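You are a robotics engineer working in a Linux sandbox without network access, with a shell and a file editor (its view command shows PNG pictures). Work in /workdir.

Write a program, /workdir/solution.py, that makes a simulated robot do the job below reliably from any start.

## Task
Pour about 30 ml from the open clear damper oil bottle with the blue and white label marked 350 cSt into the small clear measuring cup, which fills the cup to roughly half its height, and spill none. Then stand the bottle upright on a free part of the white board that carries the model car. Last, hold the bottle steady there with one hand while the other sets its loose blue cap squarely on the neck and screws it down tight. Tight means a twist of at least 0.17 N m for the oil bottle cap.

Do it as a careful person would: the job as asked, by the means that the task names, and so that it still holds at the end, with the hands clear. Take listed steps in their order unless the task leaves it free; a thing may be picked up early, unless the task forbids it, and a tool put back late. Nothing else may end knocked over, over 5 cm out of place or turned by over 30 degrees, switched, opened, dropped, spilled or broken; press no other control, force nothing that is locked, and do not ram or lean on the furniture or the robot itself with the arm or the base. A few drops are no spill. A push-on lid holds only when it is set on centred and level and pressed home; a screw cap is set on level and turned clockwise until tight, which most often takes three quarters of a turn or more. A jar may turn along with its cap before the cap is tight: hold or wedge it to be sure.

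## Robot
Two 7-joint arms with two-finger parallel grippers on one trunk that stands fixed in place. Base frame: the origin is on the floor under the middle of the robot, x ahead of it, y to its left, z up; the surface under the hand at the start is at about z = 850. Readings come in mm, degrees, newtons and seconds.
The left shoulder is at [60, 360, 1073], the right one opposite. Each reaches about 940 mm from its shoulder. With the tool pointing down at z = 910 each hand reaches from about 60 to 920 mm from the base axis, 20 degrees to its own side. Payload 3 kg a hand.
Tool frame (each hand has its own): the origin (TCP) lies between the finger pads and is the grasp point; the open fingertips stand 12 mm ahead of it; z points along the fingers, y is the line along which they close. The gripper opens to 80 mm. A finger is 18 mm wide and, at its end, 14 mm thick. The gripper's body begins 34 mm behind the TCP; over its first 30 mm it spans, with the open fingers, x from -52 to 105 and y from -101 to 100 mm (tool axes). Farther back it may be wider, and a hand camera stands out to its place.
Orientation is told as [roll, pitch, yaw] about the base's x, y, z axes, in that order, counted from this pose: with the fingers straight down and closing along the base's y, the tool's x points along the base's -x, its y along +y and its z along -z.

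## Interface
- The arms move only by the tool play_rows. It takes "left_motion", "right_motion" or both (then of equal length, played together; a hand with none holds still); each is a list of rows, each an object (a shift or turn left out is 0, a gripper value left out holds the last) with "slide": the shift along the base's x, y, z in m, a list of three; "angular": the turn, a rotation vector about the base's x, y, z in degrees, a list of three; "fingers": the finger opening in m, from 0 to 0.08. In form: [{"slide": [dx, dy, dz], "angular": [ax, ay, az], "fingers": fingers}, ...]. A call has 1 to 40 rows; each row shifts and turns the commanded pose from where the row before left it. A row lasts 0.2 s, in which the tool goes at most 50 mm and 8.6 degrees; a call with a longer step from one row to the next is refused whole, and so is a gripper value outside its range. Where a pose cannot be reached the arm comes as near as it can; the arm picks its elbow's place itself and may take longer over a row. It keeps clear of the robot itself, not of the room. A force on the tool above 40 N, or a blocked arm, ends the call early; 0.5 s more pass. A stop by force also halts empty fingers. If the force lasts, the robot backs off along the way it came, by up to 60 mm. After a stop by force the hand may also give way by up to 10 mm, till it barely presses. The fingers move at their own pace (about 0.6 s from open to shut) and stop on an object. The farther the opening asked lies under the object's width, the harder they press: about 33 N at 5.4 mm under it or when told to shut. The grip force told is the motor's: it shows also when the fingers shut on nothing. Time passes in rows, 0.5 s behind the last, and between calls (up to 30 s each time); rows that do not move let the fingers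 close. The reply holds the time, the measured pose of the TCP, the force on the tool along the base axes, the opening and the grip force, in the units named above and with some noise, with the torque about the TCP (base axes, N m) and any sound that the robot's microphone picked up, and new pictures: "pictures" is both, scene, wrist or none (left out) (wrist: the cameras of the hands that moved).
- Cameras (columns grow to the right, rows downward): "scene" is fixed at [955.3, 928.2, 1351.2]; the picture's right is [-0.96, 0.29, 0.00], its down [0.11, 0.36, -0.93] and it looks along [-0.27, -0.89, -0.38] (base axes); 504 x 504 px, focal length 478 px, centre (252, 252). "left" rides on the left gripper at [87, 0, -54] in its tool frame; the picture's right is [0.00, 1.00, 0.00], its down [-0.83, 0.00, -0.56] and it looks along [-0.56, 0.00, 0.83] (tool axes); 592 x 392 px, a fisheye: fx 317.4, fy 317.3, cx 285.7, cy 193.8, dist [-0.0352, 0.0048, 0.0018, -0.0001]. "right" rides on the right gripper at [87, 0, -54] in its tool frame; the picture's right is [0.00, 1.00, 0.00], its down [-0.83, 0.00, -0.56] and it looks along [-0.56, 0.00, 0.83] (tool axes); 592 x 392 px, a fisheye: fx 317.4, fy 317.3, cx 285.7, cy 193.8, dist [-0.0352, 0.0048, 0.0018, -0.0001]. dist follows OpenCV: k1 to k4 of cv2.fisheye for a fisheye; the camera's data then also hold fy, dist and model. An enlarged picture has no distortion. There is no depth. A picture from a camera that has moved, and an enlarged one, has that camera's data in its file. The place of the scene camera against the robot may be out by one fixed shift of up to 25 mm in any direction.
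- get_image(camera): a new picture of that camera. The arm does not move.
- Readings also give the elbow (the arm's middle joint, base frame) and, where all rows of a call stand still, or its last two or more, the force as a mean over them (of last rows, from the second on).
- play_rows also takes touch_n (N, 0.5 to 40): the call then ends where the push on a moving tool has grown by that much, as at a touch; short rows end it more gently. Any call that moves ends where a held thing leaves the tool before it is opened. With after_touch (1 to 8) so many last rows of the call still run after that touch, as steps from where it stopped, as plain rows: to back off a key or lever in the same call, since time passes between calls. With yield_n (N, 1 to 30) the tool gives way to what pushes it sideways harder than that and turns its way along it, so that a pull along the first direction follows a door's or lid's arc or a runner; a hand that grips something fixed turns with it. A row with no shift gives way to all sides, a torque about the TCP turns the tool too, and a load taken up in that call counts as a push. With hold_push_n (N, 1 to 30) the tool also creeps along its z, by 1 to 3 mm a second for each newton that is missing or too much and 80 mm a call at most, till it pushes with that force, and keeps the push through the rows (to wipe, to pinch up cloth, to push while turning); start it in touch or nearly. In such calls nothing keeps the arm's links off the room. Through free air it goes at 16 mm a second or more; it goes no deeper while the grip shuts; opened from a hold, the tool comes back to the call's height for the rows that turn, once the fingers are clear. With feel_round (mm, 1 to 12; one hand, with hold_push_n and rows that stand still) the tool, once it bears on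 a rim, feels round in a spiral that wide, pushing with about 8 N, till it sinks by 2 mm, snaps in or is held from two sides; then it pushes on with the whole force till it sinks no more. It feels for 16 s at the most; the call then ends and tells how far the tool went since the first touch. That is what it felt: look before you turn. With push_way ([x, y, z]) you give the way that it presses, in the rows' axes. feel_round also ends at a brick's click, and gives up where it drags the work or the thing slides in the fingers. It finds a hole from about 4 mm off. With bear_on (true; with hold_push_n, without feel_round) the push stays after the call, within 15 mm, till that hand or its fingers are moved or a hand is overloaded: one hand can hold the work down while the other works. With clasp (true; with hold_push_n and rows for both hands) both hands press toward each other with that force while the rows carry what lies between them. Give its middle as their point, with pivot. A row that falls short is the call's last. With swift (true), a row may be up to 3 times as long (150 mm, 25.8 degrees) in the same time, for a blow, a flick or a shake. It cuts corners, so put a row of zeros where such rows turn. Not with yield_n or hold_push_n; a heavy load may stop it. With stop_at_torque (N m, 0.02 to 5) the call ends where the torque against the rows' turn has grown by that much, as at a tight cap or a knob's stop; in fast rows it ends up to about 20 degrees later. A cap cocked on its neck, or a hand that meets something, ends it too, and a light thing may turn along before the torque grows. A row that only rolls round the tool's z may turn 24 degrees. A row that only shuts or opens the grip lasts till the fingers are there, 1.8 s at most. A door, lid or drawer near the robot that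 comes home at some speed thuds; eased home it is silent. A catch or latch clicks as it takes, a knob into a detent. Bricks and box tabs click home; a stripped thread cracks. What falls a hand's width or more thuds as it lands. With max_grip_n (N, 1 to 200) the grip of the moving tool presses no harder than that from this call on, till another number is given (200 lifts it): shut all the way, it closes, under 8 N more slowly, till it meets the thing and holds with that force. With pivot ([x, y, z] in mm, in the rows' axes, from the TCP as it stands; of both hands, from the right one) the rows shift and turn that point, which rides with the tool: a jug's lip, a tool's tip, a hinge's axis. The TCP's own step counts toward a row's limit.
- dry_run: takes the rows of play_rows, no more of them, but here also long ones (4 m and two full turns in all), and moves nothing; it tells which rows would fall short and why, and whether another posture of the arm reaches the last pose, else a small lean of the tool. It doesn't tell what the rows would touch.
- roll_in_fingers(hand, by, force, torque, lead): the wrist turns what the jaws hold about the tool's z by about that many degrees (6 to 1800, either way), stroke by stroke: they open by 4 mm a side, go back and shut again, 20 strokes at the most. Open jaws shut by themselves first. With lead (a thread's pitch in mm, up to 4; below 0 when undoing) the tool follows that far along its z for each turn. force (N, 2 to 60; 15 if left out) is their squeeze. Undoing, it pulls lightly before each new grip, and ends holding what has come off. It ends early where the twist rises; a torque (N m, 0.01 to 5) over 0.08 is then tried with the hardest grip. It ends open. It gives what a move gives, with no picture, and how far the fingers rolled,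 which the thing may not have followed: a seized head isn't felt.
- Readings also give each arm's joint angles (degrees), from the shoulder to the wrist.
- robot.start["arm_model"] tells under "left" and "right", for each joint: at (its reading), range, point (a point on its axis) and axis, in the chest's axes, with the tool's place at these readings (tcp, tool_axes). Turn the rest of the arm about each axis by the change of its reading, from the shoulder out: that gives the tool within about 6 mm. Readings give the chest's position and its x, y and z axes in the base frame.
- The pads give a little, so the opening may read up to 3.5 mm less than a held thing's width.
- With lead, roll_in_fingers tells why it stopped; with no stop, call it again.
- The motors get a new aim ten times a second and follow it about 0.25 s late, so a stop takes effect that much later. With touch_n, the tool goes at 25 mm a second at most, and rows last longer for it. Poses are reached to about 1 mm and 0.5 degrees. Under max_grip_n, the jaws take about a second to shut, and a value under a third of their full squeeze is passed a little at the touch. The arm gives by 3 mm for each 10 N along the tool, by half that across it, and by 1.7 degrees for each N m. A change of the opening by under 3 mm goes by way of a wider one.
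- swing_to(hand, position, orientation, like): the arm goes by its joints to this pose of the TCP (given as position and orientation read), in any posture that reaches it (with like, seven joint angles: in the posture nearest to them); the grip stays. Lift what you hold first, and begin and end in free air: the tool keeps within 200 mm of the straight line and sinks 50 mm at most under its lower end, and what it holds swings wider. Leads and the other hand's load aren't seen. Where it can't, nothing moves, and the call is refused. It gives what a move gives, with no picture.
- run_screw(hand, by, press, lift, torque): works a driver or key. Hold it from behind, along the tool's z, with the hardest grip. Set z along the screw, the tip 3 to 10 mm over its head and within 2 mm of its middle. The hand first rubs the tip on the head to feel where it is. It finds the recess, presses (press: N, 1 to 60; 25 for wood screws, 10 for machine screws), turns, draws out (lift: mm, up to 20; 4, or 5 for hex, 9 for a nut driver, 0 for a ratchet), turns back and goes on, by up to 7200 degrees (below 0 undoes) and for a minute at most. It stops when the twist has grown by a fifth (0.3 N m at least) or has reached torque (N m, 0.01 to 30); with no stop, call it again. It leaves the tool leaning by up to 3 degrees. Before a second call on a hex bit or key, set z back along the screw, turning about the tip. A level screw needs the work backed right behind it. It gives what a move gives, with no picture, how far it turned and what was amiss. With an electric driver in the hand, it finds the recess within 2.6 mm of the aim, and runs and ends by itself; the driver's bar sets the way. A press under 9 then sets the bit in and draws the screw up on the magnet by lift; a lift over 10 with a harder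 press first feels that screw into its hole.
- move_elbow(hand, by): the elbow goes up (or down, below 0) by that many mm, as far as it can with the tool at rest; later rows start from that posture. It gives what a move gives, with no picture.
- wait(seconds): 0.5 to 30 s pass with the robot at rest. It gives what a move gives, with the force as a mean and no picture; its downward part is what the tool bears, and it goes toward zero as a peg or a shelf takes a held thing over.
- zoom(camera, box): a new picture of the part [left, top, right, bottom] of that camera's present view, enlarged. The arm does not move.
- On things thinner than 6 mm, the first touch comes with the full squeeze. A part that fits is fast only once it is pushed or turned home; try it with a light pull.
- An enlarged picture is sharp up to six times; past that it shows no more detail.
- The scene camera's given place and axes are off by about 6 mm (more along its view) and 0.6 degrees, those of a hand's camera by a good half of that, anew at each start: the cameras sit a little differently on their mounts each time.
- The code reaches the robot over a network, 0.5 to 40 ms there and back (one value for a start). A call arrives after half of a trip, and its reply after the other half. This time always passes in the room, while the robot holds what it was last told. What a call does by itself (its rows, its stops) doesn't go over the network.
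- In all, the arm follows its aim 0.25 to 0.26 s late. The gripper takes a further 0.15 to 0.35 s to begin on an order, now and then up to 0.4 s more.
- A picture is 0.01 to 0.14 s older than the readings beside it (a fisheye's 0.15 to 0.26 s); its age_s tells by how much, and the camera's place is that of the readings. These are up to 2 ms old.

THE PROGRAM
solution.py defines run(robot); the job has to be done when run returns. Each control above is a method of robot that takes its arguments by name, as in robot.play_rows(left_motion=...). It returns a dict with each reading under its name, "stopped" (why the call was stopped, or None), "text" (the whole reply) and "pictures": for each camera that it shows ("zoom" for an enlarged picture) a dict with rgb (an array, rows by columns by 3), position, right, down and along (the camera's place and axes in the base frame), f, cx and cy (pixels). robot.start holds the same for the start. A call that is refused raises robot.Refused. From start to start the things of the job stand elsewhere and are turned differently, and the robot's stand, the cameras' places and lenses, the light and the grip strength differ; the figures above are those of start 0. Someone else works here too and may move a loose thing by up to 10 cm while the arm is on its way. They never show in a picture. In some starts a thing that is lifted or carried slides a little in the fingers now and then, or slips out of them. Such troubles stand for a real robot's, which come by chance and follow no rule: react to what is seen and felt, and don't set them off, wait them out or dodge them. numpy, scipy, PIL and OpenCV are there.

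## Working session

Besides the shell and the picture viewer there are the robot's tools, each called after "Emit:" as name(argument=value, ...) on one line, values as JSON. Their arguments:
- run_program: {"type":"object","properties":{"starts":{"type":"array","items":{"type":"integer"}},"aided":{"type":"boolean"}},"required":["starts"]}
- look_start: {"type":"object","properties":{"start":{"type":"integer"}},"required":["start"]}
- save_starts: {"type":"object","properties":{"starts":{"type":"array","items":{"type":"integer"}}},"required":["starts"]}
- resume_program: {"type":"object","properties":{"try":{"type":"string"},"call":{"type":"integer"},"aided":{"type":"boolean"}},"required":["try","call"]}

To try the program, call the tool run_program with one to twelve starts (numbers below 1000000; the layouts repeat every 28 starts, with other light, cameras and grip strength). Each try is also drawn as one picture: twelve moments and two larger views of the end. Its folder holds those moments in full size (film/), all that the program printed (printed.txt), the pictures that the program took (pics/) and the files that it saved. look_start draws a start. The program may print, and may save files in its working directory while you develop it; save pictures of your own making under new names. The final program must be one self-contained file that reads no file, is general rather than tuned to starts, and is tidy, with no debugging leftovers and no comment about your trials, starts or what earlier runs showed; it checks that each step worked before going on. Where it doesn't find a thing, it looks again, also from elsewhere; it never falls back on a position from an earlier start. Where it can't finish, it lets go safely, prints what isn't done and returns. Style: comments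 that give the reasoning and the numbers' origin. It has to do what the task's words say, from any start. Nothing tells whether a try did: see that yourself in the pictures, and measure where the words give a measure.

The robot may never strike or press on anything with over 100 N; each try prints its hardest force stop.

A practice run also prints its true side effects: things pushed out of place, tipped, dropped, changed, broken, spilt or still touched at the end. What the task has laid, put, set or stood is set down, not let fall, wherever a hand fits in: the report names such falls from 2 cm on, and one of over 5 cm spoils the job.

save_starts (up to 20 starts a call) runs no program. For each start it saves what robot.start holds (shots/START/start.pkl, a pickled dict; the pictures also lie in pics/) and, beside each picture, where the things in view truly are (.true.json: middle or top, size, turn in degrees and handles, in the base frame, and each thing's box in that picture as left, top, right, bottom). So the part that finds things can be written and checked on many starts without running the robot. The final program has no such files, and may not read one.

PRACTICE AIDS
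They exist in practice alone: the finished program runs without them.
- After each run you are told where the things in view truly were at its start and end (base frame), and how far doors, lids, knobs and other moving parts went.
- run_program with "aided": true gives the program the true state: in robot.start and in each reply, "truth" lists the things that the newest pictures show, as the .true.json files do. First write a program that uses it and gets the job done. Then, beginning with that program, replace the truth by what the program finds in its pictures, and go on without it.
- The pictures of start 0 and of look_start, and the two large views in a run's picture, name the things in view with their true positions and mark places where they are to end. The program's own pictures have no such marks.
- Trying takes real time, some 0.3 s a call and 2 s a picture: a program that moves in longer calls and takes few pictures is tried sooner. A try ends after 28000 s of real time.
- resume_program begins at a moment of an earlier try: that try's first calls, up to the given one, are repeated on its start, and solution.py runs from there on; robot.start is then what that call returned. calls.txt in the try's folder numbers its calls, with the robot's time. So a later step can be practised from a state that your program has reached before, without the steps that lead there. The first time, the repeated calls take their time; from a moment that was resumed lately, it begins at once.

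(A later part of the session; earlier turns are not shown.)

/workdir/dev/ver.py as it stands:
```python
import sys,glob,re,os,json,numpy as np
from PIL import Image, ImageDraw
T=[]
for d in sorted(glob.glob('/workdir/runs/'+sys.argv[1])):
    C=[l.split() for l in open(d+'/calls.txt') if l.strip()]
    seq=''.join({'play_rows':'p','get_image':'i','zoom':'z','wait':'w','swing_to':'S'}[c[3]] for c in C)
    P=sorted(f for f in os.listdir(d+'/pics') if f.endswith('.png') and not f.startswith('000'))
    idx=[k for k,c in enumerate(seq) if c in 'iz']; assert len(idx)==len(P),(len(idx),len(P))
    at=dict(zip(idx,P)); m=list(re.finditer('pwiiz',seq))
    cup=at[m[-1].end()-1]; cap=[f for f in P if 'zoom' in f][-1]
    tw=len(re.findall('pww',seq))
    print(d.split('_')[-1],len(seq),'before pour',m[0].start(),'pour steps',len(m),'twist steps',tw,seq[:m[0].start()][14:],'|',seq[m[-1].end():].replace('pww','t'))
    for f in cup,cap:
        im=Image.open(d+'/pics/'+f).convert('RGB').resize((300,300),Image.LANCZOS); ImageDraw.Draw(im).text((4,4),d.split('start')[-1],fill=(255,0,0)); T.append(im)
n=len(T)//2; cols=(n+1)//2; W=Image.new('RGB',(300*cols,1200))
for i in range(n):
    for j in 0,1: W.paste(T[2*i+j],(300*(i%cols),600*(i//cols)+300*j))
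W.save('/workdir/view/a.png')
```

Emit:
run_program(starts=[1414,1416,1417,1419,1420,1422,1424,1426])

```text
start 1414: the program ran to its end; ended at 220 s after 172 calls; force stops 0; side effects: none; picture: runs/036_start1414/film.png
truly, at the start (base frame, mm): damper oil bottle middle [512.0, -207.0, 905.0], turned 132.0 degrees; measuring cup middle [581.0, 384.0, 882.0], turned 3.0 degrees; set-up board middle [808.0, 0.0, 860.0], turned -90.0 degrees; rear axle middle [649.0, -8.0, 904.0], turned to 0.0 degrees (shut 0.0, open 360.0); oil bottle cap middle [580.0, -220.0, 861.0], turned -90.0 degrees; wheel hub middle [649.0, -46.0, 904.0], turned to 0.0 degrees (shut 0.0, open 360.0); spur gear middle [660.0, -304.0, 859.0], turned -90.0 degrees; parts tray middle [660.0, -330.0, 863.0], turned -90.0 degrees; spur gear middle [660.0, -354.0, 859.0], turned -90.0 degrees; model car chassis middle [773.0, 0.0, 918.0], turned -90.0 degrees
truly, at the end (base frame, mm): damper oil bottle middle [624.0, -114.0, 922.0], turned 128.0 degrees; measuring cup middle [581.0, 384.0, 882.0], turned 2.0 degrees; set-up board middle [808.0, 0.0, 860.0], turned -90.0 degrees; oil bottle cap middle [624.0, -114.0, 972.0], turned 58.0 degrees; wheel hub middle [649.0, -46.0, 904.0], turned to 0.0 degrees (shut 0.0, open 360.0); pinion gear middle [671.0, -33.0, 907.0], turned to -0.0 degrees (shut 0.0, open 360.0); rear axle middle [649.0, -8.0, 904.0], turned to 0.0 degrees (shut 0.0, open 360.0); spur gear middle [660.0, -304.0, 859.0], turned -90.0 degrees; parts tray middle [660.0, -330.0, 863.0], turned -90.0 degrees; plus battery plug middle [722.0, 35.0, 913.0], turned -69.0 degrees; model car chassis middle [773.0, 0.0, 918.0], turned -90.0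 degrees; plus battery lead middle [753.0, 28.0, 914.0]; minus battery lead middle [751.0, 19.0, 903.0]; car stand middle [740.0, 6.0, 877.0], turned -90.0 degrees; minus battery plug middle [729.0, 30.0, 891.0], turned -127.0 degrees; spur gear middle [660.0, -354.0, 859.0], turned -90.0 degrees
truly, parts that move: rear axle turns from 0 (shut) to 360 (open) degrees: 0 at the start, 0 to 0 on the way, 0 at the end; wheel hub turns from 0 (shut) to 360 (open) degrees: 0 at the start, 0 to 0 on the way, 0 at the end; transmitter steering wheel turns from 0 (shut) to 35 (open) degrees: 0 at the start, 0 to 0 on the way, 0 at the end; transmitter power switch slides from 0 (shut) to 10 (open) mm: 0 at the start, 0 to 0 on the way, 0 at the end; lap timer reset key slides from 0 (shut) to 1 (open) mm: -0 at the start, -0 to -0 on the way, -0 at the end; lap timer start key slides from 0 (shut) to 1 (open) mm: -0 at the start, -0 to -0 on the way, -0 at the end; tie rod turns from -15 (shut) to 15 (open) degrees: 0 at the start, 0 to 0 on the way, -0 at the end; pinion gear turns from 0 (shut) to 360 (open) degrees: -0 at the start, -0 to -0 on the way, -0 at the end
Poured about 31 ml.
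The bottle stands on the board.
The cap is tight at 0.31 N m.

start 1416: the program ran to its end; ended at 220 s after 167 calls; force stops 0; side effects: none; picture: runs/036_start1416/film.png
truly, at the start (base frame, mm): damper oil bottle middle [532.0, -113.0, 905.0], turned 102.0 degrees; measuring cup middle [689.0, 328.0, 882.0], turned -98.0 degrees; set-up board middle [908.0, 50.0, 860.0], turned -90.0 degrees; rear axle middle [749.0, 42.0, 904.0], turned to 0.0 degrees (shut 0.0, open 360.0); wheel hub middle [749.0, 4.0, 904.0], turned to 0.0 degrees (shut 0.0, open 360.0); oil bottle cap middle [680.0, -170.0, 861.0], turned -90.0 degrees; cleaning swab middle [815.0, 302.0, 855.0], turned -22.0 degrees; model car chassis middle [873.0, 50.0, 918.0], turned -90.0 degrees; car stand middle [840.0, 56.0, 877.0], turned -90.0 degrees; gear grease lid middle [892.0, 156.0, 884.0], turned -87.0 degrees; jar holder middle [892.0, 156.0, 879.0], turned -108.0 degrees; spur gear middle [760.0, -254.0, 859.0], turned -90.0 degrees; gear grease jar middle [892.0, 156.0, 877.0], turned -87.0 degrees; battery pack middle [750.0, 470.0, 862.0], turned -83.0 degrees; parts tray middle [760.0, -280.0, 863.0], turned -90.0 degrees
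truly, at the end (base frame, mm): damper oil bottle middle [734.0, -69.0, 922.0], turned 109.0 degrees; measuring cup middle [689.0, 328.0, 882.0], turned -98.0 degrees; set-up board middle [908.0, 50.0, 860.0], turned -90.0 degrees; oil bottle cap middle [734.0, -69.0, 973.0], turned 64.0 degrees; wheel hub middle [749.0, 4.0, 904.0], turned to 0.0 degrees (shut 0.0, open 360.0); pinion gear middle [771.0, 17.0, 907.0], turned to -0.0 degrees (shut 0.0, open 360.0); rear axle middle [749.0, 42.0, 904.0], turned to 0.0 degrees (shut 0.0, open 360.0); spur gear middle [760.0, -254.0, 859.0], turned -90.0 degrees; parts tray middle [760.0, -280.0, 863.0], turned -90.0 degrees; plus battery plug middle [822.0, 85.0, 913.0], turned -69.0 degrees; model car chassis middle [873.0, 50.0, 918.0], turned -90.0 degrees; car stand middle [840.0, 56.0, 877.0], turned -90.0 degrees; plus battery lead middle [853.0, 78.0, 914.0]; minus battery lead middle [851.0, 69.0, 903.0]; spur gear middle [760.0, -304.0, 859.0], turned -90.0 degrees; tie rod middle [934.0, 33.0, 914.0], turned to -0.0 degrees (shut -15.0, open 15.0)
truly, parts that move: rear axle turns from 0 (shut) to 360 (open) degrees: 0 at the start, 0 to 0 on the way, 0 at the end; wheel hub turns from 0 (shut) to 360 (open) degrees: 0 at the start, 0 to 0 on the way, 0 at the end; tie rod turns from -15 (shut) to 15 (open) degrees: 0 at the start, 0 to 0 on the way, -0 at the end; tie rod turns from -15 (shut) to 15 (open) degrees: 0 at the start, 0 to 0 on the way, 0 at the end; tie rod turns from -15 (shut) to 15 (open) degrees: -0 at the start, -0 to -0 on the way, -0 at the end; pinion gear turns from 0 (shut) to 360 (open) degrees: -0 at the start, -0 to -0 on the way, -0 at the end; steering knuckle turns from -8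 (shut) to 95 (open) degrees: 0 at the start, 0 to 0 on the way, 0 at the end; stub axle turns from 0 (shut) to 360 (open) degrees: -0 at the start, -0 to -0 on the way, -0 at the end
Poured about 30 ml.
The bottle stands on the board.
The cap is tight at 0.27 N m.

start 1417: the program ran to its end; ended at 226 s after 178 calls; force stops 0; side effects: none; picture: runs/036_start1417/film.png
truly, at the start (base frame, mm): damper oil bottle middle [519.0, -212.0, 905.0], turned -116.0 degrees; measuring cup middle [633.0, 371.0, 882.0], turned 36.0 degrees; set-up board middle [808.0, 50.0, 860.0], turned -90.0 degrees; rear axle middle [649.0, 42.0, 904.0], turned to 0.0 degrees (shut 0.0, open 360.0); pinion gear middle [671.0, 17.0, 907.0], turned to -0.0 degrees (shut 0.0, open 360.0); wheel hub middle [649.0, 4.0, 904.0], turned to 0.0 degrees (shut 0.0, open 360.0); oil bottle cap middle [580.0, -170.0, 861.0], turned -90.0 degrees; spur gear middle [660.0, -254.0, 859.0], turned -90.0 degrees; parts tray middle [660.0, -280.0, 863.0], turned -90.0 degrees; plus battery lead middle [753.0, 78.0, 914.0]; spur gear middle [660.0, -304.0, 859.0], turned -90.0 degrees; minus battery lead middle [751.0, 69.0, 903.0]; model car chassis middle [773.0, 50.0, 918.0], turned -90.0 degrees; car stand middle [740.0, 56.0, 877.0], turned -90.0 degrees; dusting brush middle [638.0, -444.0, 858.0], turned -20.0 degrees; tie rod middle [818.0, 71.0, 916.0], turned to 0.0 degrees (shut -15.0, open 15.0)
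truly, at the end (base frame, mm): damper oil bottle middle [634.0, -66.0, 922.0], turned -90.0 degrees; measuring cup middle [633.0, 371.0, 882.0], turned 36.0 degrees; set-up board middle [808.0, 50.0, 860.0], turned -90.0 degrees; oil bottle cap middle [634.0, -66.0, 973.0], turned 49.0 degrees; wheel hub middle [649.0, 4.0, 904.0], turned to 0.0 degrees (shut 0.0, open 360.0); pinion gear middle [671.0, 17.0, 907.0], turned to -0.0 degrees (shut 0.0, open 360.0); rear axle middle [649.0, 42.0, 904.0], turned to 0.0 degrees (shut 0.0, open 360.0); spur gear middle [660.0, -254.0, 859.0], turned -90.0 degrees; parts tray middle [660.0, -280.0, 863.0], turned -90.0 degrees; plus battery plug middle [722.0, 85.0, 913.0], turned -69.0 degrees; model car chassis middle [773.0, 50.0, 918.0], turned -90.0 degrees; car stand middle [740.0, 56.0, 877.0], turned -90.0 degrees; plus battery lead middle [753.0, 78.0, 914.0]; minus battery plug middle [729.0, 80.0, 891.0], turned -127.0 degrees; minus battery lead middle [751.0, 69.0, 903.0]; spur gear middle [660.0, -304.0, 859.0], turned -90.0 degrees
truly, parts that move: rear axle turns from 0 (shut) to 360 (open) degrees: 0 at the start, 0 to 0 on the way, 0 at the end; pinion gear turns from 0 (shut) to 360 (open) degrees: -0 at the start, -0 to -0 on the way, -0 at the end; wheel hub turns from 0 (shut) to 360 (open) degrees: 0 at the start, 0 to 0 on the way, 0 at the end; tie rod turns from -15 (shut) to 15 (open) degrees: 0 at the start, 0 to 0 on the way, -0 at the end; transmitter power switch slides from 0 (shut) to 10 (open) mm: 0 at the start, 0 to 0 on the way, 0 at the end; transmitter steering wheel turns from 0 (shut) to 35 (open) degrees: 0 at the start, 0 to 0 on the way, 0 at the end; tie rod turns from -15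 (shut) to 15 (open) degrees: -0 at the start, -0 to -0 on the way, -0 at the end; tie rod turns from -15 (shut) to 15 (open) degrees: 0 at the start, 0 to 0 on the way, 0 at the end
Poured about 31 ml.
The bottle stands on the board.
The cap is tight at 0.27 N m.

start 1419: the program ran to its end; ended at 211 s after 170 calls; force stops 0; side effects: none; picture: runs/036_start1419/film.png
truly, at the start (base frame, mm): damper oil bottle middle [548.0, 38.0, 905.0], turned -52.0 degrees; measuring cup middle [675.0, 313.0, 882.0], turned -70.0 degrees; set-up board middle [908.0, 50.0, 860.0], turned -90.0 degrees; oil bottle cap middle [680.0, -170.0, 861.0], turned -90.0 degrees; spur gear middle [760.0, -254.0, 859.0], turned -90.0 degrees; parts tray middle [760.0, -280.0, 863.0], turned -90.0 degrees; spur gear middle [760.0, -304.0, 859.0], turned -90.0 degrees; rear axle middle [749.0, 42.0, 904.0], turned to 0.0 degrees (shut 0.0, open 360.0); cleaning swab middle [815.0, 302.0, 855.0], turned -22.0 degrees; wheel hub middle [749.0, 4.0, 904.0], turned to 0.0 degrees (shut 0.0, open 360.0); plus battery lead middle [853.0, 78.0, 914.0]; battery pack middle [750.0, 470.0, 862.0], turned -83.0 degrees; battery pack middle [818.0, 425.0, 862.0], turned -86.0 degrees; dusting brush middle [738.0, -444.0, 858.0], turned -20.0 degrees; gear grease lid middle [892.0, 156.0, 884.0], turned -87.0 degrees; model car chassis middle [873.0, 50.0, 918.0], turned -90.0 degrees
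truly, at the end (base frame, mm): damper oil bottle middle [731.0, -72.0, 922.0], turned -64.0 degrees; measuring cup middle [675.0, 313.0, 882.0], turned -70.0 degrees; set-up board middle [908.0, 50.0, 860.0], turned -90.0 degrees; oil bottle cap middle [731.0, -72.0, 973.0], turned 61.0 degrees; wheel hub middle [749.0, 4.0, 904.0], turned to 0.0 degrees (shut 0.0, open 360.0); pinion gear middle [771.0, 17.0, 907.0], turned to -0.0 degrees (shut 0.0, open 360.0); rear axle middle [749.0, 42.0, 904.0], turned to 0.0 degrees (shut 0.0, open 360.0); spur gear middle [760.0, -254.0, 859.0], turned -90.0 degrees; parts tray middle [760.0, -280.0, 863.0], turned -90.0 degrees; plus battery plug middle [822.0, 85.0, 913.0], turned -69.0 degrees; spur gear middle [760.0, -304.0, 859.0], turned -90.0 degrees; model car chassis middle [873.0, 50.0, 918.0], turned -90.0 degrees; plus battery lead middle [853.0, 78.0, 914.0]; minus battery lead middle [851.0, 69.0, 903.0]; car stand middle [840.0, 56.0, 877.0], turned -90.0 degrees; tie rod middle [934.0, 33.0, 914.0], turned to -0.0 degrees (shut -15.0, open 15.0)
truly, parts that move: rear axle turns from 0 (shut) to 360 (open) degrees: 0 at the start, 0 to 0 on the way, 0 at the end; wheel hub turns from 0 (shut) to 360 (open) degrees: 0 at the start, 0 to 0 on the way, 0 at the end; tie rod turns from -15 (shut) to 15 (open) degrees: 0 at the start, 0 to 0 on the way, -0 at the end; pinion gear turns from 0 (shut) to 360 (open) degrees: -0 at the start, -0 to -0 on the way, -0 at the end; tie rod turns from -15 (shut) to 15 (open) degrees: 0 at the start, 0 to 0 on the way, 0 at the end; tie rod turns from -15 (shut) to 15 (open) degrees: -0 at the start, -0 to -0 on the way, -0 at the end; car power switch slides from 0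 (shut) to 4 (open) mm: 0 at the start, 0 to 0 on the way, 0 at the end; steering knuckle turns from -8 (shut) to 95 (open) degrees: 0 at the start, 0 to 0 on the way, 0 at the end
Poured about 29 ml.
The bottle stands on the board.
The cap is tight at 0.30 N m.

start 1420: the program ran to its end; ended at 210 s after 166 calls; force stops 0; side effects: none; picture: runs/036_start1420/film.png
truly, at the start (base frame, mm): damper oil bottle middle [499.0, -87.0, 905.0], turned -89.0 degrees; measuring cup middle [624.0, 383.0, 882.0], turned 149.0 degrees; set-up board middle [858.0, 50.0, 860.0], turned -90.0 degrees; oil bottle cap middle [630.0, -170.0, 861.0], turned -90.0 degrees; spur gear middle [710.0, -254.0, 859.0], turned -90.0 degrees; wheel hub middle [699.0, 4.0, 904.0], turned to 0.0 degrees (shut 0.0, open 360.0); parts tray middle [710.0, -280.0, 863.0], turned -90.0 degrees; rear axle middle [699.0, 42.0, 904.0], turned to 0.0 degrees (shut 0.0, open 360.0); spur gear middle [710.0, -304.0, 859.0], turned -90.0 degrees
truly, at the end (base frame, mm): damper oil bottle middle [678.0, -68.0, 922.0], turned -94.0 degrees; measuring cup middle [624.0, 383.0, 882.0], turned 149.0 degrees; set-up board middle [858.0, 50.0, 860.0], turned -90.0 degrees; oil bottle cap middle [678.0, -68.0, 973.0], turned 45.0 degrees; wheel hub middle [699.0, 4.0, 904.0], turned to 0.0 degrees (shut 0.0, open 360.0); pinion gear middle [721.0, 17.0, 907.0], turned to -0.0 degrees (shut 0.0, open 360.0); rear axle middle [699.0, 42.0, 904.0], turned to 0.0 degrees (shut 0.0, open 360.0); spur gear middle [710.0, -254.0, 859.0], turned -90.0 degrees; parts tray middle [710.0, -280.0, 863.0], turned -90.0 degrees; plus battery plug middle [772.0, 85.0, 913.0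], turned -69.0 degrees; model car chassis middle [823.0, 50.0, 918.0], turned -90.0 degrees; plus battery lead middle [803.0, 78.0, 914.0]; car stand middle [790.0, 56.0, 877.0], turned -90.0 degrees; minus battery lead middle [801.0, 69.0, 903.0]; spur gear middle [710.0, -304.0, 859.0], turned -90.0 degrees; tie rod middle [884.0, 33.0, 914.0], turned to -0.0 degrees (shut -15.0, open 15.0)
truly, parts that move: wheel hub turns from 0 (shut) to 360 (open) degrees: 0 at the start, 0 to 0 on the way, 0 at the end; rear axle turns from 0 (shut) to 360 (open) degrees: 0 at the start, 0 to 0 on the way, 0 at the end; lap timer reset key slides from 0 (shut) to 1 (open) mm: -0 at the start, -0 to -0 on the way, -0 at the end; tie rod turns from -15 (shut) to 15 (open) degrees: 0 at the start, 0 to 0 on the way, -0 at the end; steering knuckle turns from -8 (shut) to 95 (open) degrees: 0 at the start, 0 to 0 on the way, 0 at the end; tie rod turns from -15 (shut) to 15 (open) degrees: 0 at the start, 0 to 0 on the way, 0 at the end; tie rod turns from -15 (shut) to 15 (open) degrees: -0 at the start, -0 to -0 on the way, -0 at the end; pinion gear turns from 0 (shut) to 360 (open) degrees: -0 at the start, -0 to -0 on the way, -0 at the end
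Poured about 29 ml.
The bottle stands on the board.
The cap is tight at 0.27 N m.

start 1422: the program ran to its end; ended at 229 s after 170 calls; force stops 0; side effects: none; picture: runs/036_start1422/film.png
truly, at the start (base frame, mm): damper oil bottle middle [539.0, 215.0, 905.0], turned -161.0 degrees; measuring cup middle [649.0, 292.0, 882.0], turned 140.0 degrees; set-up board middle [858.0, 50.0, 860.0], turned -90.0 degrees; oil bottle cap middle [630.0, -170.0, 861.0], turned -90.0 degrees; wheel hub middle [699.0, 4.0, 904.0], turned to 0.0 degrees (shut 0.0, open 360.0); rear axle middle [699.0, 42.0, 904.0], turned to 0.0 degrees (shut 0.0, open 360.0); spur gear middle [710.0, -254.0, 859.0], turned -90.0 degrees; battery pack middle [700.0, 470.0, 862.0], turned -83.0 degrees; parts tray middle [710.0, -280.0, 863.0], turned -90.0 degrees; model car chassis middle [823.0, 50.0, 918.0], turned -90.0 degrees; plus battery lead middle [803.0, 78.0, 914.0]; spur gear middle [710.0, -304.0, 859.0], turned -90.0 degrees; car stand middle [790.0, 56.0, 877.0], turned -90.0 degrees; battery pack middle [768.0, 425.0, 862.0], turned -86.0 degrees
truly, at the end (base frame, mm): damper oil bottle middle [684.0, -70.0, 922.0], turned 157.0 degrees; measuring cup middle [649.0, 292.0, 882.0], turned 140.0 degrees; set-up board middle [858.0, 50.0, 860.0], turned -90.0 degrees; oil bottle cap middle [684.0, -70.0, 973.0], turned 58.0 degrees; wheel hub middle [699.0, 4.0, 904.0], turned to 0.0 degrees (shut 0.0, open 360.0); pinion gear middle [721.0, 17.0, 907.0], turned to -0.0 degrees (shut 0.0, open 360.0); rear axle middle [699.0, 42.0, 904.0], turned to 0.0 degrees (shut 0.0, open 360.0); spur gear middle [710.0, -254.0, 859.0], turned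 -90.0 degrees; parts tray middle [710.0, -280.0, 863.0], turned -90.0 degrees; plus battery plug middle [772.0, 85.0, 913.0], turned -69.0 degrees; model car chassis middle [823.0, 50.0, 918.0], turned -90.0 degrees; car stand middle [790.0, 56.0, 877.0], turned -90.0 degrees; spur gear middle [710.0, -304.0, 859.0], turned -90.0 degrees; plus battery lead middle [803.0, 78.0, 914.0]; minus battery lead middle [801.0, 69.0, 903.0]; tie rod middle [884.0, 33.0, 914.0], turned to -0.0 degrees (shut -15.0, open 15.0)
truly, parts that move: wheel hub turns from 0 (shut) to 360 (open) degrees: 0 at the start, 0 to 0 on the way, 0 at the end; rear axle turns from 0 (shut) to 360 (open) degrees: 0 at the start, 0 to 0 on the way, 0 at the end; lap timer reset key slides from 0 (shut) to 1 (open) mm: -0 at the start, -0 to -0 on the way, -0 at the end; tie rod turns from -15 (shut) to 15 (open) degrees: 0 at the start, 0 to 0 on the way, -0 at the end; pinion gear turns from 0 (shut) to 360 (open) degrees: -0 at the start, -0 to -0 on the way, -0 at the end; steering knuckle turns from -8 (shut) to 95 (open) degrees: 0 at the start, 0 to 0 on the way, 0 at the end; tie rod turns from -15 (shut) to 15 (open) degrees: -0 at the start, -0 to -0 on the way, -0 at the end; tie rod turns from -15 (shut) to 15 (open) degrees: 0 at the start, 0 to 0 on the way, 0 at the end
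Poured about 30 ml.
The bottle stands on the board.
The cap is tight at 0.30 N m.

start 1424: the program ran to its end; ended at 216 s after 173 calls; force stops 0; side effects: none; picture: runs/036_start1424/film.png
truly, at the start (base frame, mm): damper oil bottle middle [473.0, -45.0, 905.0], turned 45.0 degrees; measuring cup middle [628.0, 373.0, 882.0], turned 137.0 degrees; set-up board middle [858.0, 50.0, 860.0], turned -90.0 degrees; rear axle middle [699.0, 42.0, 904.0], turned to 0.0 degrees (shut 0.0, open 360.0); wheel hub middle [699.0, 4.0, 904.0], turned to 0.0 degrees (shut 0.0, open 360.0); oil bottle cap middle [630.0, -170.0, 861.0], turned -90.0 degrees; plus battery lead middle [803.0, 78.0, 914.0]; cleaning swab middle [765.0, 302.0, 855.0], turned -22.0 degrees; model car chassis middle [823.0, 50.0, 918.0], turned -90.0 degrees; gear grease lid middle [842.0, 156.0, 884.0], turned -87.0 degrees; car stand middle [790.0, 56.0, 877.0], turned -90.0 degrees; jar holder middle [842.0, 156.0, 879.0], turned -108.0 degrees; gear grease jar middle [842.0, 156.0, 877.0], turned -87.0 degrees; spur gear middle [710.0, -254.0, 859.0], turned -90.0 degrees; battery pack middle [700.0, 470.0, 862.0], turned -83.0 degrees; tie rod middle [868.0, 71.0, 916.0], turned to 0.0 degrees (shut -15.0, open 15.0)
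truly, at the end (base frame, mm): damper oil bottle middle [687.0, -73.0, 922.0], turned 42.0 degrees; measuring cup middle [628.0, 373.0, 882.0], turned 137.0 degrees; set-up board middle [858.0, 50.0, 860.0], turned -90.0 degrees; oil bottle cap middle [687.0, -73.0, 973.0], turned 62.0 degrees; wheel hub middle [699.0, 4.0, 904.0], turned to 0.0 degrees (shut 0.0, open 360.0); pinion gear middle [721.0, 17.0, 907.0], turned to -0.0 degrees (shut 0.0, open 360.0); rear axle middle [699.0, 42.0, 904.0], turned to 0.0 degrees (shut 0.0, open 360.0); spur gear middle [710.0, -254.0, 859.0], turned -90.0 degrees; parts tray middle [710.0, -280.0, 863.0], turned -90.0 degrees; plus battery plug middle [772.0, 85.0, 913.0], turned -69.0 degrees; spur gear middle [710.0, -304.0, 859.0], turned -90.0 degrees; model car chassis middle [823.0, 50.0, 918.0], turned -90.0 degrees; plus battery lead middle [803.0, 78.0, 914.0]; minus battery lead middle [801.0, 69.0, 903.0]; car stand middle [790.0, 56.0, 877.0], turned -90.0 degrees; tie rod middle [884.0, 33.0, 914.0], turned to -0.0 degrees (shut -15.0, open 15.0)
truly, parts that move: rear axle turns from 0 (shut) to 360 (open) degrees: 0 at the start, 0 to 0 on the way, 0 at the end; wheel hub turns from 0 (shut) to 360 (open) degrees: 0 at the start, 0 to 0 on the way, 0 at the end; tie rod turns from -15 (shut) to 15 (open) degrees: 0 at the start, 0 to 0 on the way, -0 at the end; lap timer reset key slides from 0 (shut) to 1 (open) mm: -0 at the start, -0 to -0 on the way, -0 at the end; transmitter steering wheel turns from 0 (shut) to 35 (open) degrees: 0 at the start, 0 to 0 on the way, 0 at the end; tie rod turns from -15 (shut) to 15 (open) degrees: 0 at the start, 0 to 0 on the way, 0 at the end; tie rod turns from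 -15 (shut) to 15 (open) degrees: -0 at the start, -0 to -0 on the way, -0 at the end; pinion gear turns from 0 (shut) to 360 (open) degrees: -0 at the start, -0 to -0 on the way, -0 at the end
Poured about 30 ml.
The bottle stands on the board.
The cap is tight at 0.28 N m.

start 1426: the program ran to its end; ended at 215 s after 169 calls; force stops 0; side effects: none; picture: runs/036_start1426/film.png
truly, at the start (base frame, mm): damper oil bottle middle [517.0, -117.0, 905.0], turned -66.0 degrees; measuring cup middle [641.0, 255.0, 882.0], turned 22.0 degrees; set-up board middle [858.0, 0.0, 860.0], turned -90.0 degrees; rear axle middle [699.0, -8.0, 904.0], turned to 0.0 degrees (shut 0.0, open 360.0); pinion gear middle [721.0, -33.0, 907.0], turned to -0.0 degrees (shut 0.0, open 360.0); wheel hub middle [699.0, -46.0, 904.0], turned to 0.0 degrees (shut 0.0, open 360.0); plus battery lead middle [803.0, 28.0, 914.0]; oil bottle cap middle [630.0, -220.0, 861.0], turned -90.0 degrees; spur gear middle [710.0, -354.0, 859.0], turned -90.0 degrees; parts tray middle [710.0, -330.0, 863.0], turned -90.0 degrees; spur gear middle [710.0, -304.0, 859.0], turned -90.0 degrees; minus battery lead middle [801.0, 19.0, 903.0]; model car chassis middle [823.0, 0.0, 918.0], turned -90.0 degrees; car stand middle [790.0, 6.0, 877.0], turned -90.0 degrees; gear grease lid middle [842.0, 106.0, 884.0], turned -87.0 degrees; dusting brush middle [688.0, -494.0, 858.0], turned -20.0 degrees
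truly, at the end (base frame, mm): damper oil bottle middle [681.0, -116.0, 922.0], turned -61.0 degrees; measuring cup middle [641.0, 255.0, 882.0], turned 22.0 degrees; set-up board middle [858.0, 0.0, 860.0], turned -90.0 degrees; oil bottle cap middle [681.0, -116.0, 973.0], turned 61.0 degrees; wheel hub middle [699.0, -46.0, 904.0], turned to 0.0 degrees (shut 0.0, open 360.0); pinion gear middle [721.0, -33.0, 907.0], turned to -0.0 degrees (shut 0.0, open 360.0); rear axle middle [699.0, -8.0, 904.0], turned to 0.0 degrees (shut 0.0, open 360.0); spur gear middle [710.0, -304.0, 859.0], turned -90.0 degrees; parts tray middle [710.0, -330.0, 863.0], turned -90.0 degrees; plus battery plug middle [772.0, 35.0, 913.0], turned -69.0 degrees; model car chassis middle [823.0, 0.0, 918.0], turned -90.0 degrees; car stand middle [790.0, 6.0, 877.0], turned -90.0 degrees; plus battery lead middle [803.0, 28.0, 914.0]; minus battery lead middle [801.0, 19.0, 903.0]; spur gear middle [710.0, -354.0, 859.0], turned -90.0 degrees; tie rod middle [884.0, -17.0, 914.0], turned to -0.0 degrees (shut -15.0, open 15.0)
truly, parts that move: rear axle turns from 0 (shut) to 360 (open) degrees: 0 at the start, 0 to 0 on the way, 0 at the end; pinion gear turns from 0 (shut) to 360 (open) degrees: -0 at the start, -0 to -0 on the way, -0 at the end; wheel hub turns from 0 (shut) to 360 (open) degrees: 0 at the start, 0 to 0 on the way, 0 at the end; tie rod turns from -15 (shut) to 15 (open) degrees: 0 at the start, 0 to 0 on the way, 0 at the end; tie rod turns from -15 (shut) to 15 (open) degrees: -0 at the start, -0 to -0 on the way, -0 at the end; lap timer reset key slides from 0 (shut) to 1 (open) mm: -0 at the start, -0 to -0 on the way, -0 at the end; transmitter steering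 wheel turns from 0 (shut) to 35 (open) degrees: 0 at the start, 0 to 0 on the way, 0 at the end; lap timer start key slides from 0 (shut) to 1 (open) mm: -0 at the start, -0 to -0 on the way, -0 at the end
Poured about 31 ml.
The bottle stands on the board.
The cap is tight at 0.31 N m.
```

```bash
cd /workdir; md5sum solution.py; python dev/ver.py '035*'; cp view/a.png view/v035.png; python dev/ver.py '036*'; cp view/a.png view/v036.png
```

```text
fa1ecf786d0ab756137f1df7f1a9e2c7  solution.py
start1401 168 before pour 41 pour steps 6 twist steps 4 Spizpizpizpppipipipiizpipiz | pwpipipipipizpizpizpizpppizpizpizpipiipppizppizpizpwizppppppppppppppppppttttppizpizppizpp
start1402 169 before pour 41 pour steps 6 twist steps 4 Spizpizpizpppipipipiizpipiz | pwpipipipipizpizpizpizpppizpizpizpipiipppizppizpizpwizpppppppppppppppppppttttppizpizppizpp
start1404 165 before pour 41 pour steps 5 twist steps 4 Spizpizpizpppipipipiizpipiz | pwpipipipipizpizpizpizpppizpizpizpipiipppizppizpizpwizppppppppppppppppppppttttppizpizppizpp
start1406 165 before pour 41 pour steps 6 twist steps 3 Spizpizpizpppipipipiizpipiz | pwpipipipipizpizpizpizpppizpizpizpipiipppizppizpizpwizpppppppppppppppppptttppizpizppizpp
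start1408 169 before pour 41 pour steps 6 twist steps 4 Spizpizpizpppipipipiizpipiz | pwpipipipipizpizpizpizpppizpizpizpipiipppizppizpizpwizpppppppppppppppppppttttppizpizppizpp
start1410 167 before pour 41 pour steps 6 twist steps 3 Spizpizpizpppipipipiizpipiz | pwpipipipipizpizpizpizpppizpizpizpipiipppizppizpizpwizpppppppppppppppppppptttppizpizppizpp
start1411 166 before pour 41 pour steps 6 twist steps 3 Spizpizpizpppipipipiizpipiz | pwpipipipipizpizpizpizpppizpizpizpipiipppizppizpizpwizppppppppppppppppppptttppizpizppizpp
start1413 168 before pour 41 pour steps 6 twist steps 4 Spizpizpizpppipipipiizpipiz | pwpipipipipizpizpizpizpppizpizpizpipiipppizppizpizpwizppppppppppppppppppttttppizpizppizpp
start1414 172 before pour 41 pour steps 6 twist steps 5 Spizpizpizpppipipipiizpipiz | pwpipipipipizpizpizpizpppizpizpizpipiipppizppizpizpwizppppppppppppppppppptttttppizpizppizpp
start1416 167 before pour 41 pour steps 6 twist steps 3 Spizpizpizpppipipipiizpipiz | pwpipipipipizpizpizpizpppizpizpizpipiipppizppizpizpwizpppppppppppppppppppptttppizpizppizpp
start1417 178 before pour 50 pour steps 6 twist steps 4 Spizpizpizpppiippizpppipipipiizpipiz | pwpipipipipizpizpizpizpppizpizpizpipiipppizppizpizpwizpppppppppppppppppppttttppizpizppizpp
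start1419 170 before pour 41 pour steps 6 twist steps 4 Spizpizpizpppipipipiizpipiz | pwpipipipipizpizpizpizpppizpizpizpipiipppizppizpizpwizppppppppppppppppppppttttppizpizppizpp
start1420 166 before pour 41 pour steps 5 twist steps 5 Spizpizpizpppipipipiizpipiz | pwpipipipipizpizpizpizpppizpizpizpipiipppizppizpizpwizpppppppppppppppppptttttppizpizppizpp
start1422 170 before pour 41 pour steps 6 twist steps 4 Spizpizpizpppipipipiizpipiz | pwpipipipipizpizpizpizpppizpizpizpipiipppizppizpizpwizppppppppppppppppppppttttppizpizppizpp
start1424 173 before pour 41 pour steps 7 twist steps 4 Spizpizpizpppipipipiizpipiz | pwpipipipipizpizpizpizpppizpizpizpipiipppizppizpizpwizppppppppppppppppppttttppizpizppizpp
start1426 169 before pour 41 pour steps 6 twist steps 4 Spizpizpizpppipipipiizpipiz | pwpipipipipizpizpizpizpppizpizpizpipiipppizppizpizpwizpppppppppppppppppppttttppizpizppizpp
```

View /workdir/view/v035.png

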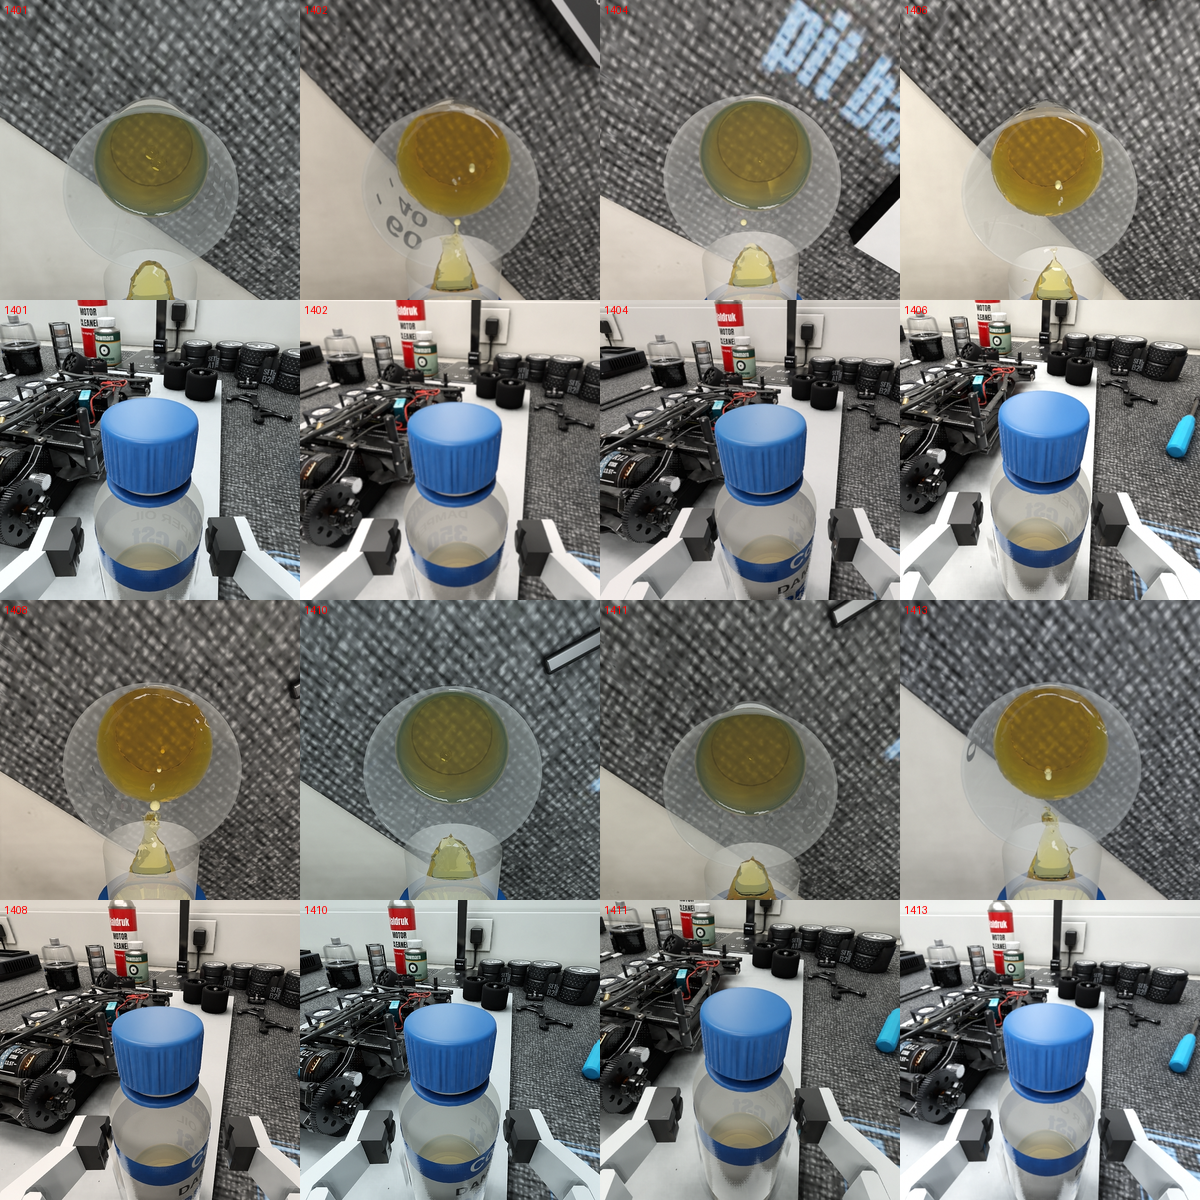

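View /workdir/view/v036.png

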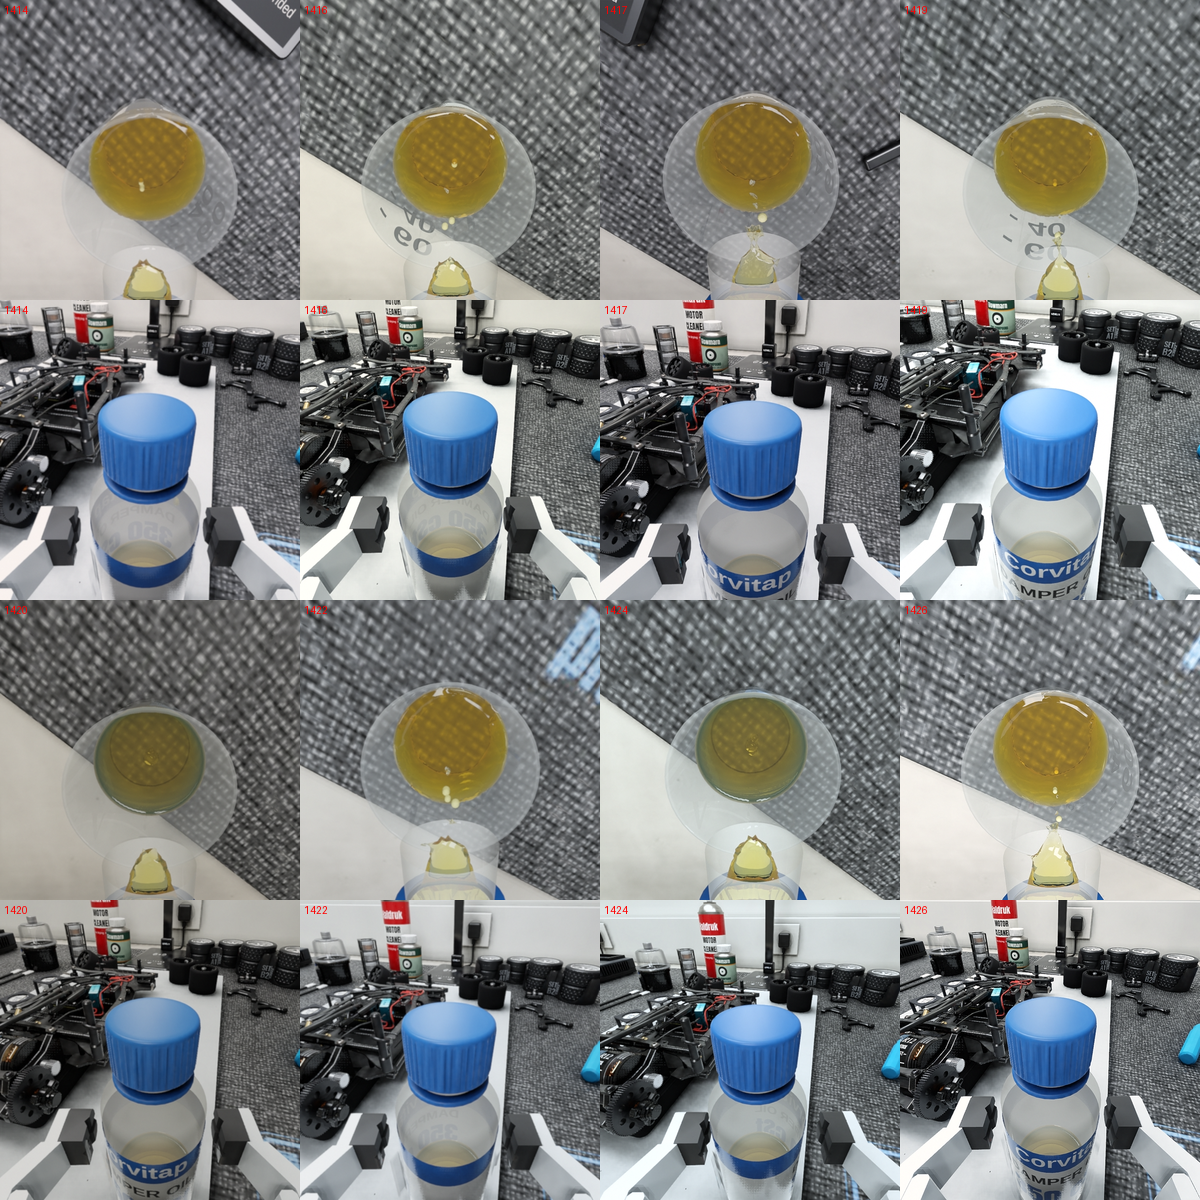

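```bash
cd /workdir; cat dev/ver.py; ls; python dev/ver.py '034*'; d=$(ls -d */036*start1417* 036*start1417* */036*/start1417* 2>/dev/null); echo $d
```

```text
import sys,glob,re,os,json,numpy as np
from PIL import Image, ImageDraw
T=[]
for d in sorted(glob.glob('/workdir/runs/'+sys.argv[1])):
    C=[l.split() for l in open(d+'/calls.txt') if l.strip()]
    seq=''.join({'play_rows':'p','get_image':'i','zoom':'z','wait':'w','swing_to':'S'}[c[3]] for c in C)
    P=sorted(f for f in os.listdir(d+'/pics') if f.endswith('.png') and not f.startswith('000'))
    idx=[k for k,c in enumerate(seq) if c in 'iz']; assert len(idx)==len(P),(len(idx),len(P))
    at=dict(zip(idx,P)); m=list(re.finditer('pwiiz',seq))
    cup=at[m[-1].end()-1]; cap=[f for f in P if 'zoom' in f][-1]
    tw=len(re.findall('pww',seq))
    print(d.split('_')[-1],len(seq),'before pour',m[0].start(),'pour steps',len(m),'twist steps',tw,seq[:m[0].start()][14:],'|',seq[m[-1].end():].replace('pww','t'))
    for f in cup,cap:
        im=Image.open(d+'/pics/'+f).convert('RGB').resize((300,300),Image.LANCZOS); ImageDraw.Draw(im).text((4,4),d.split('start')[-1],fill=(255,0,0)); T.append(im)
n=len(T)//2; cols=(n+1)//2; W=Image.new('RGB',(300*cols,1200))
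for i in range(n):
    for j in 0,1: W.paste(T[2*i+j],(300*(i%cols),600*(i//cols)+300*j))
W.save('/workdir/view/a.png')
dev
mk.sh
pics
pr.sh
runs
shots
solution.py
src
start0
view
start1400 168 before pour 41 pour steps 6 twist steps 4 Spizpizpizpppipipipiizpipiz | pwpipipipipizpizpizpizpppizpizpizpipiipppizppizpizpwizppppppppppppppppppttttppizpizppizpp
start1403 169 before pour 41 pour steps 6 twist steps 4 Spizpizpizpppipipipiizpipiz | pwpipipipipizpizpizpizpppizpizpizpipiipppizppizpizpwizpppppppppppppppppppttttppizpizppizpp
start1405 161 before pour 41 pour steps 5 twist steps 3 Spizpizpizpppipipipiizpipiz | pwpipipipipizpizpizpizpppizpizpizpipiipppizppizpizpwizppppppppppppppppppptttppizpizppizpp
start1407 169 before pour 41 pour steps 6 twist steps 4 Spizpizpizpppipipipiizpipiz | pwpipipipipizpizpizpizpppizpizpizpipiipppizppizpizpwizpppppppppppppppppppttttppizpizppizpp
start1409 206 before pour 73 pour steps 7 twist steps 4 SpizpizpizpppipiipippSpizpizpizpSpizpizpizpppipipipiizpipiz | pwpipipipipizpizpizpizpppizpizpizpipiipppizppizpizpwizpppppppppppppppppppttttppizpizppizpp
start1412 164 before pour 41 pour steps 5 twist steps 4 Spizpizpizpppipipipiizpipiz | pwpipipipipizpizpizpizpppizpizpizpipiipppizppizpizpwizpppppppppppppppppppttttppizpizppizpp
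start1415 161 before pour 41 pour steps 5 twist steps 3 Spizpizpizpppipipipiizpipiz | pwpipipipipizpizpizpizpppizpizpizpipiipppizppizpizpwizppppppppppppppppppptttppizpizppizpp
start1418 166 before pour 41 pour steps 6 twist steps 3 Spizpizpizpppipipipiizpipiz | pwpipipipipizpizpizpizpppizpizpizpipiipppizppizpizpwizppppppppppppppppppptttppizpizppizpp
start1421 176 before pour 41 pour steps 6 twist steps 6 Spizpizpizpppipipipiizpipiz | pwpipipipipizpizpizpizpppizpizpizpipiipppizppizpizpwizppppppppppppppppppppttttttppizpizppizpp
start1423 164 before pour 41 pour steps 5 twist steps 4 Spizpizpizpppipipipiizpipiz | pwpipipipipizpizpizpizpppizpizpizpipiipppizppizpizpwizpppppppppppppppppppttttppizpizppizpp
start1425 169 before pour 41 pour steps 6 twist steps 4 Spizpizpizpppipipipiizpipiz | pwpipipipipizpizpizpizpppizpizpizpipiipppizppizpizpwizpppppppppppppppppppttttppizpizppizpp
start1427 168 before pour 41 pour steps 6 twist steps 4 Spizpizpizpppipipipiizpipiz | pwpipipipipizpizpizpizpppizpizpizpipiipppizppizpizpwizppppppppppppppppppttttppizpizppizpp
runs/036_start1417
```

```bash
cd /workdir; d=runs/036_start1417; ls $d; cat $d/printed.txt; sed -n 18,50p $d/calls.txt | cut -c1-220; ls $d/pics | head -40; grep -n "def " solution.py | head -100
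```

```text
calls.txt
film
film.png
pics
printed.txt
solution.py
Poured about 31 ml.
The bottle stands on the board.
The cap is tight at 0.27 N m.
18 25.1 s zoom
19 27.5 s play_rows
20 27.5 s get_image
21 27.6 s zoom
22 29.1 s play_rows
23 29.1 s get_image
24 29.2 s zoom
25 32.2 s play_rows
26 33.8 s play_rows
27 35.5 s play_rows
28 35.5 s get_image
29 35.6 s get_image
30 37.3 s play_rows
31 38.4 s play_rows
32 38.4 s get_image
33 38.5 s zoom
34 40.0 s play_rows
35 41.7 s play_rows
36 43.4 s play_rows
37 43.4 s get_image
38 45.8 s play_rows
39 45.8 s get_image
40 51.9 s play_rows
41 51.9 s get_image
42 56.1 s play_rows
43 56.1 s get_image
44 56.3 s get_image
45 56.4 s zoom
46 59.5 s play_rows
47 59.5 s get_image
48 61.7 s play_rows
49 61.8 s get_image
50 61.8 s zoom
000_left.json
000_left.png
000_right.json
000_right.png
000_scene.json
000_scene.png
003_left.json
003_left.png
004_zoom.json
004_zoom.png
007_left.json
007_left.png
008_zoom.json
008_zoom.png
011_left.json
011_left.png
012_zoom.json
012_zoom.png
015_left.json
015_left.png
016_zoom.json
016_zoom.png
021_left.json
021_left.png
022_zoom.json
022_zoom.png
024_left.json
024_left.png
025_zoom.json
025_zoom.png
027_left.json
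027_left.png
028_zoom.json
028_zoom.png
033_left.json
033_left.png
034_left.json
034_left.png
038_left.json
038_left.png
41:def unit(v):
45:def dot(a, b):
49:def apart(a, b):
54:def at_height(point, z):
58:def around(middle, reach, step):
63:def grid(*values):
68:def turn(rotation_vector):
73:def turn_between(start, end):
78:def from_above(yaw):
83:def from_side(yaw, tilt=0.0):
92:    def place(self, point):
102:    def __init__(self, data, shift=0.0):
114:    def project(self, points):
126:    def above(self, point):
130:    def scale(self, point):
134:    def read(self, image, points):
148:    def outline(self, eye, count, part=1.0):
165:        def point(share):
184:    def judge(self, picture, scale):
188:        def pieces(cones):
201:    def judge(self, picture, scale):
209:        def pieces(cones):
222:def blur(image, pixels):
226:def rate(picture, look, model, guesses):
233:def scan(picture, look, model, guesses):
239:def refine(picture, look, model, values):
250:        def misfit(guess):
274:    def upright(self, foot):
278:    def candidates(self, picture, near, reach):
289:    def measure(self, picture, near, reach=10):
298:    def measure_held(self, picture, pose, axis, feet):
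303:        def model(values):
329:def height_of(picture, thing, foot):
331:    def model(values):
337:def inner_radius(level):
342:def oil_in_cup(picture, cup):
344:    def oil(values):
358:def free_spot_on_board(picture):
386:    def __init__(self, robot, name):
392:    def read(self, what):
397:    def pose(self):
402:    def holds(self, width):
406:    def play(self, steps, fingers=None, **options):
424:    def try_move(self, position=None, axes=None, speed=200, turn_speed=40, **options):
433:    def move(self, *pose, **options):
438:    def move_by(self, shift, **options):
441:    def lower(self, depth, speed, touch_n):
447:    def swing(self, position, axes, posture):
457:    def grip(self, opening):
460:    def wait(self, seconds):
463:    def look(self):
467:    def zoom(self, picture, point, radius):
475:    def find(self, thing, near, reach, picture=None):
485:    def search(self, thing, viewpoints):
496:    def measure_from_above(self, thing, near, height, yaws):
535:def bearing(point):
541:def level_yaw(point):
546:def room_for_hand(bottle, yaw, cup):
555:    def __init__(self, robot):
567:    def see_bottle_in_hand(self):
576:    def bottle_pose(self, point, target, yaw, tilt=0.0):
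582:    def carry(self, pose, **speeds):
592:    def grip_pose(self, level, back=0.0, above=0.0):
597:    def see_bottle_stand(self, reach):
605:    def reach_for_bottle(self, turns):
617:    def lift_bottle(self):
636:    def take_bottle(self):
658:    def set_bottle_down(self, spot):
674:    def leave_bottle(self):
685:    def pour_pose(self, tilt, above, short):
691:    def upright_pose(self):
696:    def see_cup_ahead(self):
708:    def look_into_cup(self):
712:    def bring_lip_over_cup(self):
728:    def tip_back(self):
733:    def let_oil_run(self):
758:    def pour(self):
773:    def find_spot(self):
782:    def stand_bottle(self):
803:    def see_cap_in_hand(self, picture=None):
813:    def take_cap(self, waiting_place):
833:    def lift_cap(self, cap, waiting_place):
846:    def put_cap_back(self):
855:    def centre_cap(self):
879:    def set_cap_on(self):
896:    def cap_is_home(self):
902:    def twist(self):
910:    def screw_cap_down(self):
938:    def cap_bottle(self):
957:    def let_go(self):
979:def run(robot):
```

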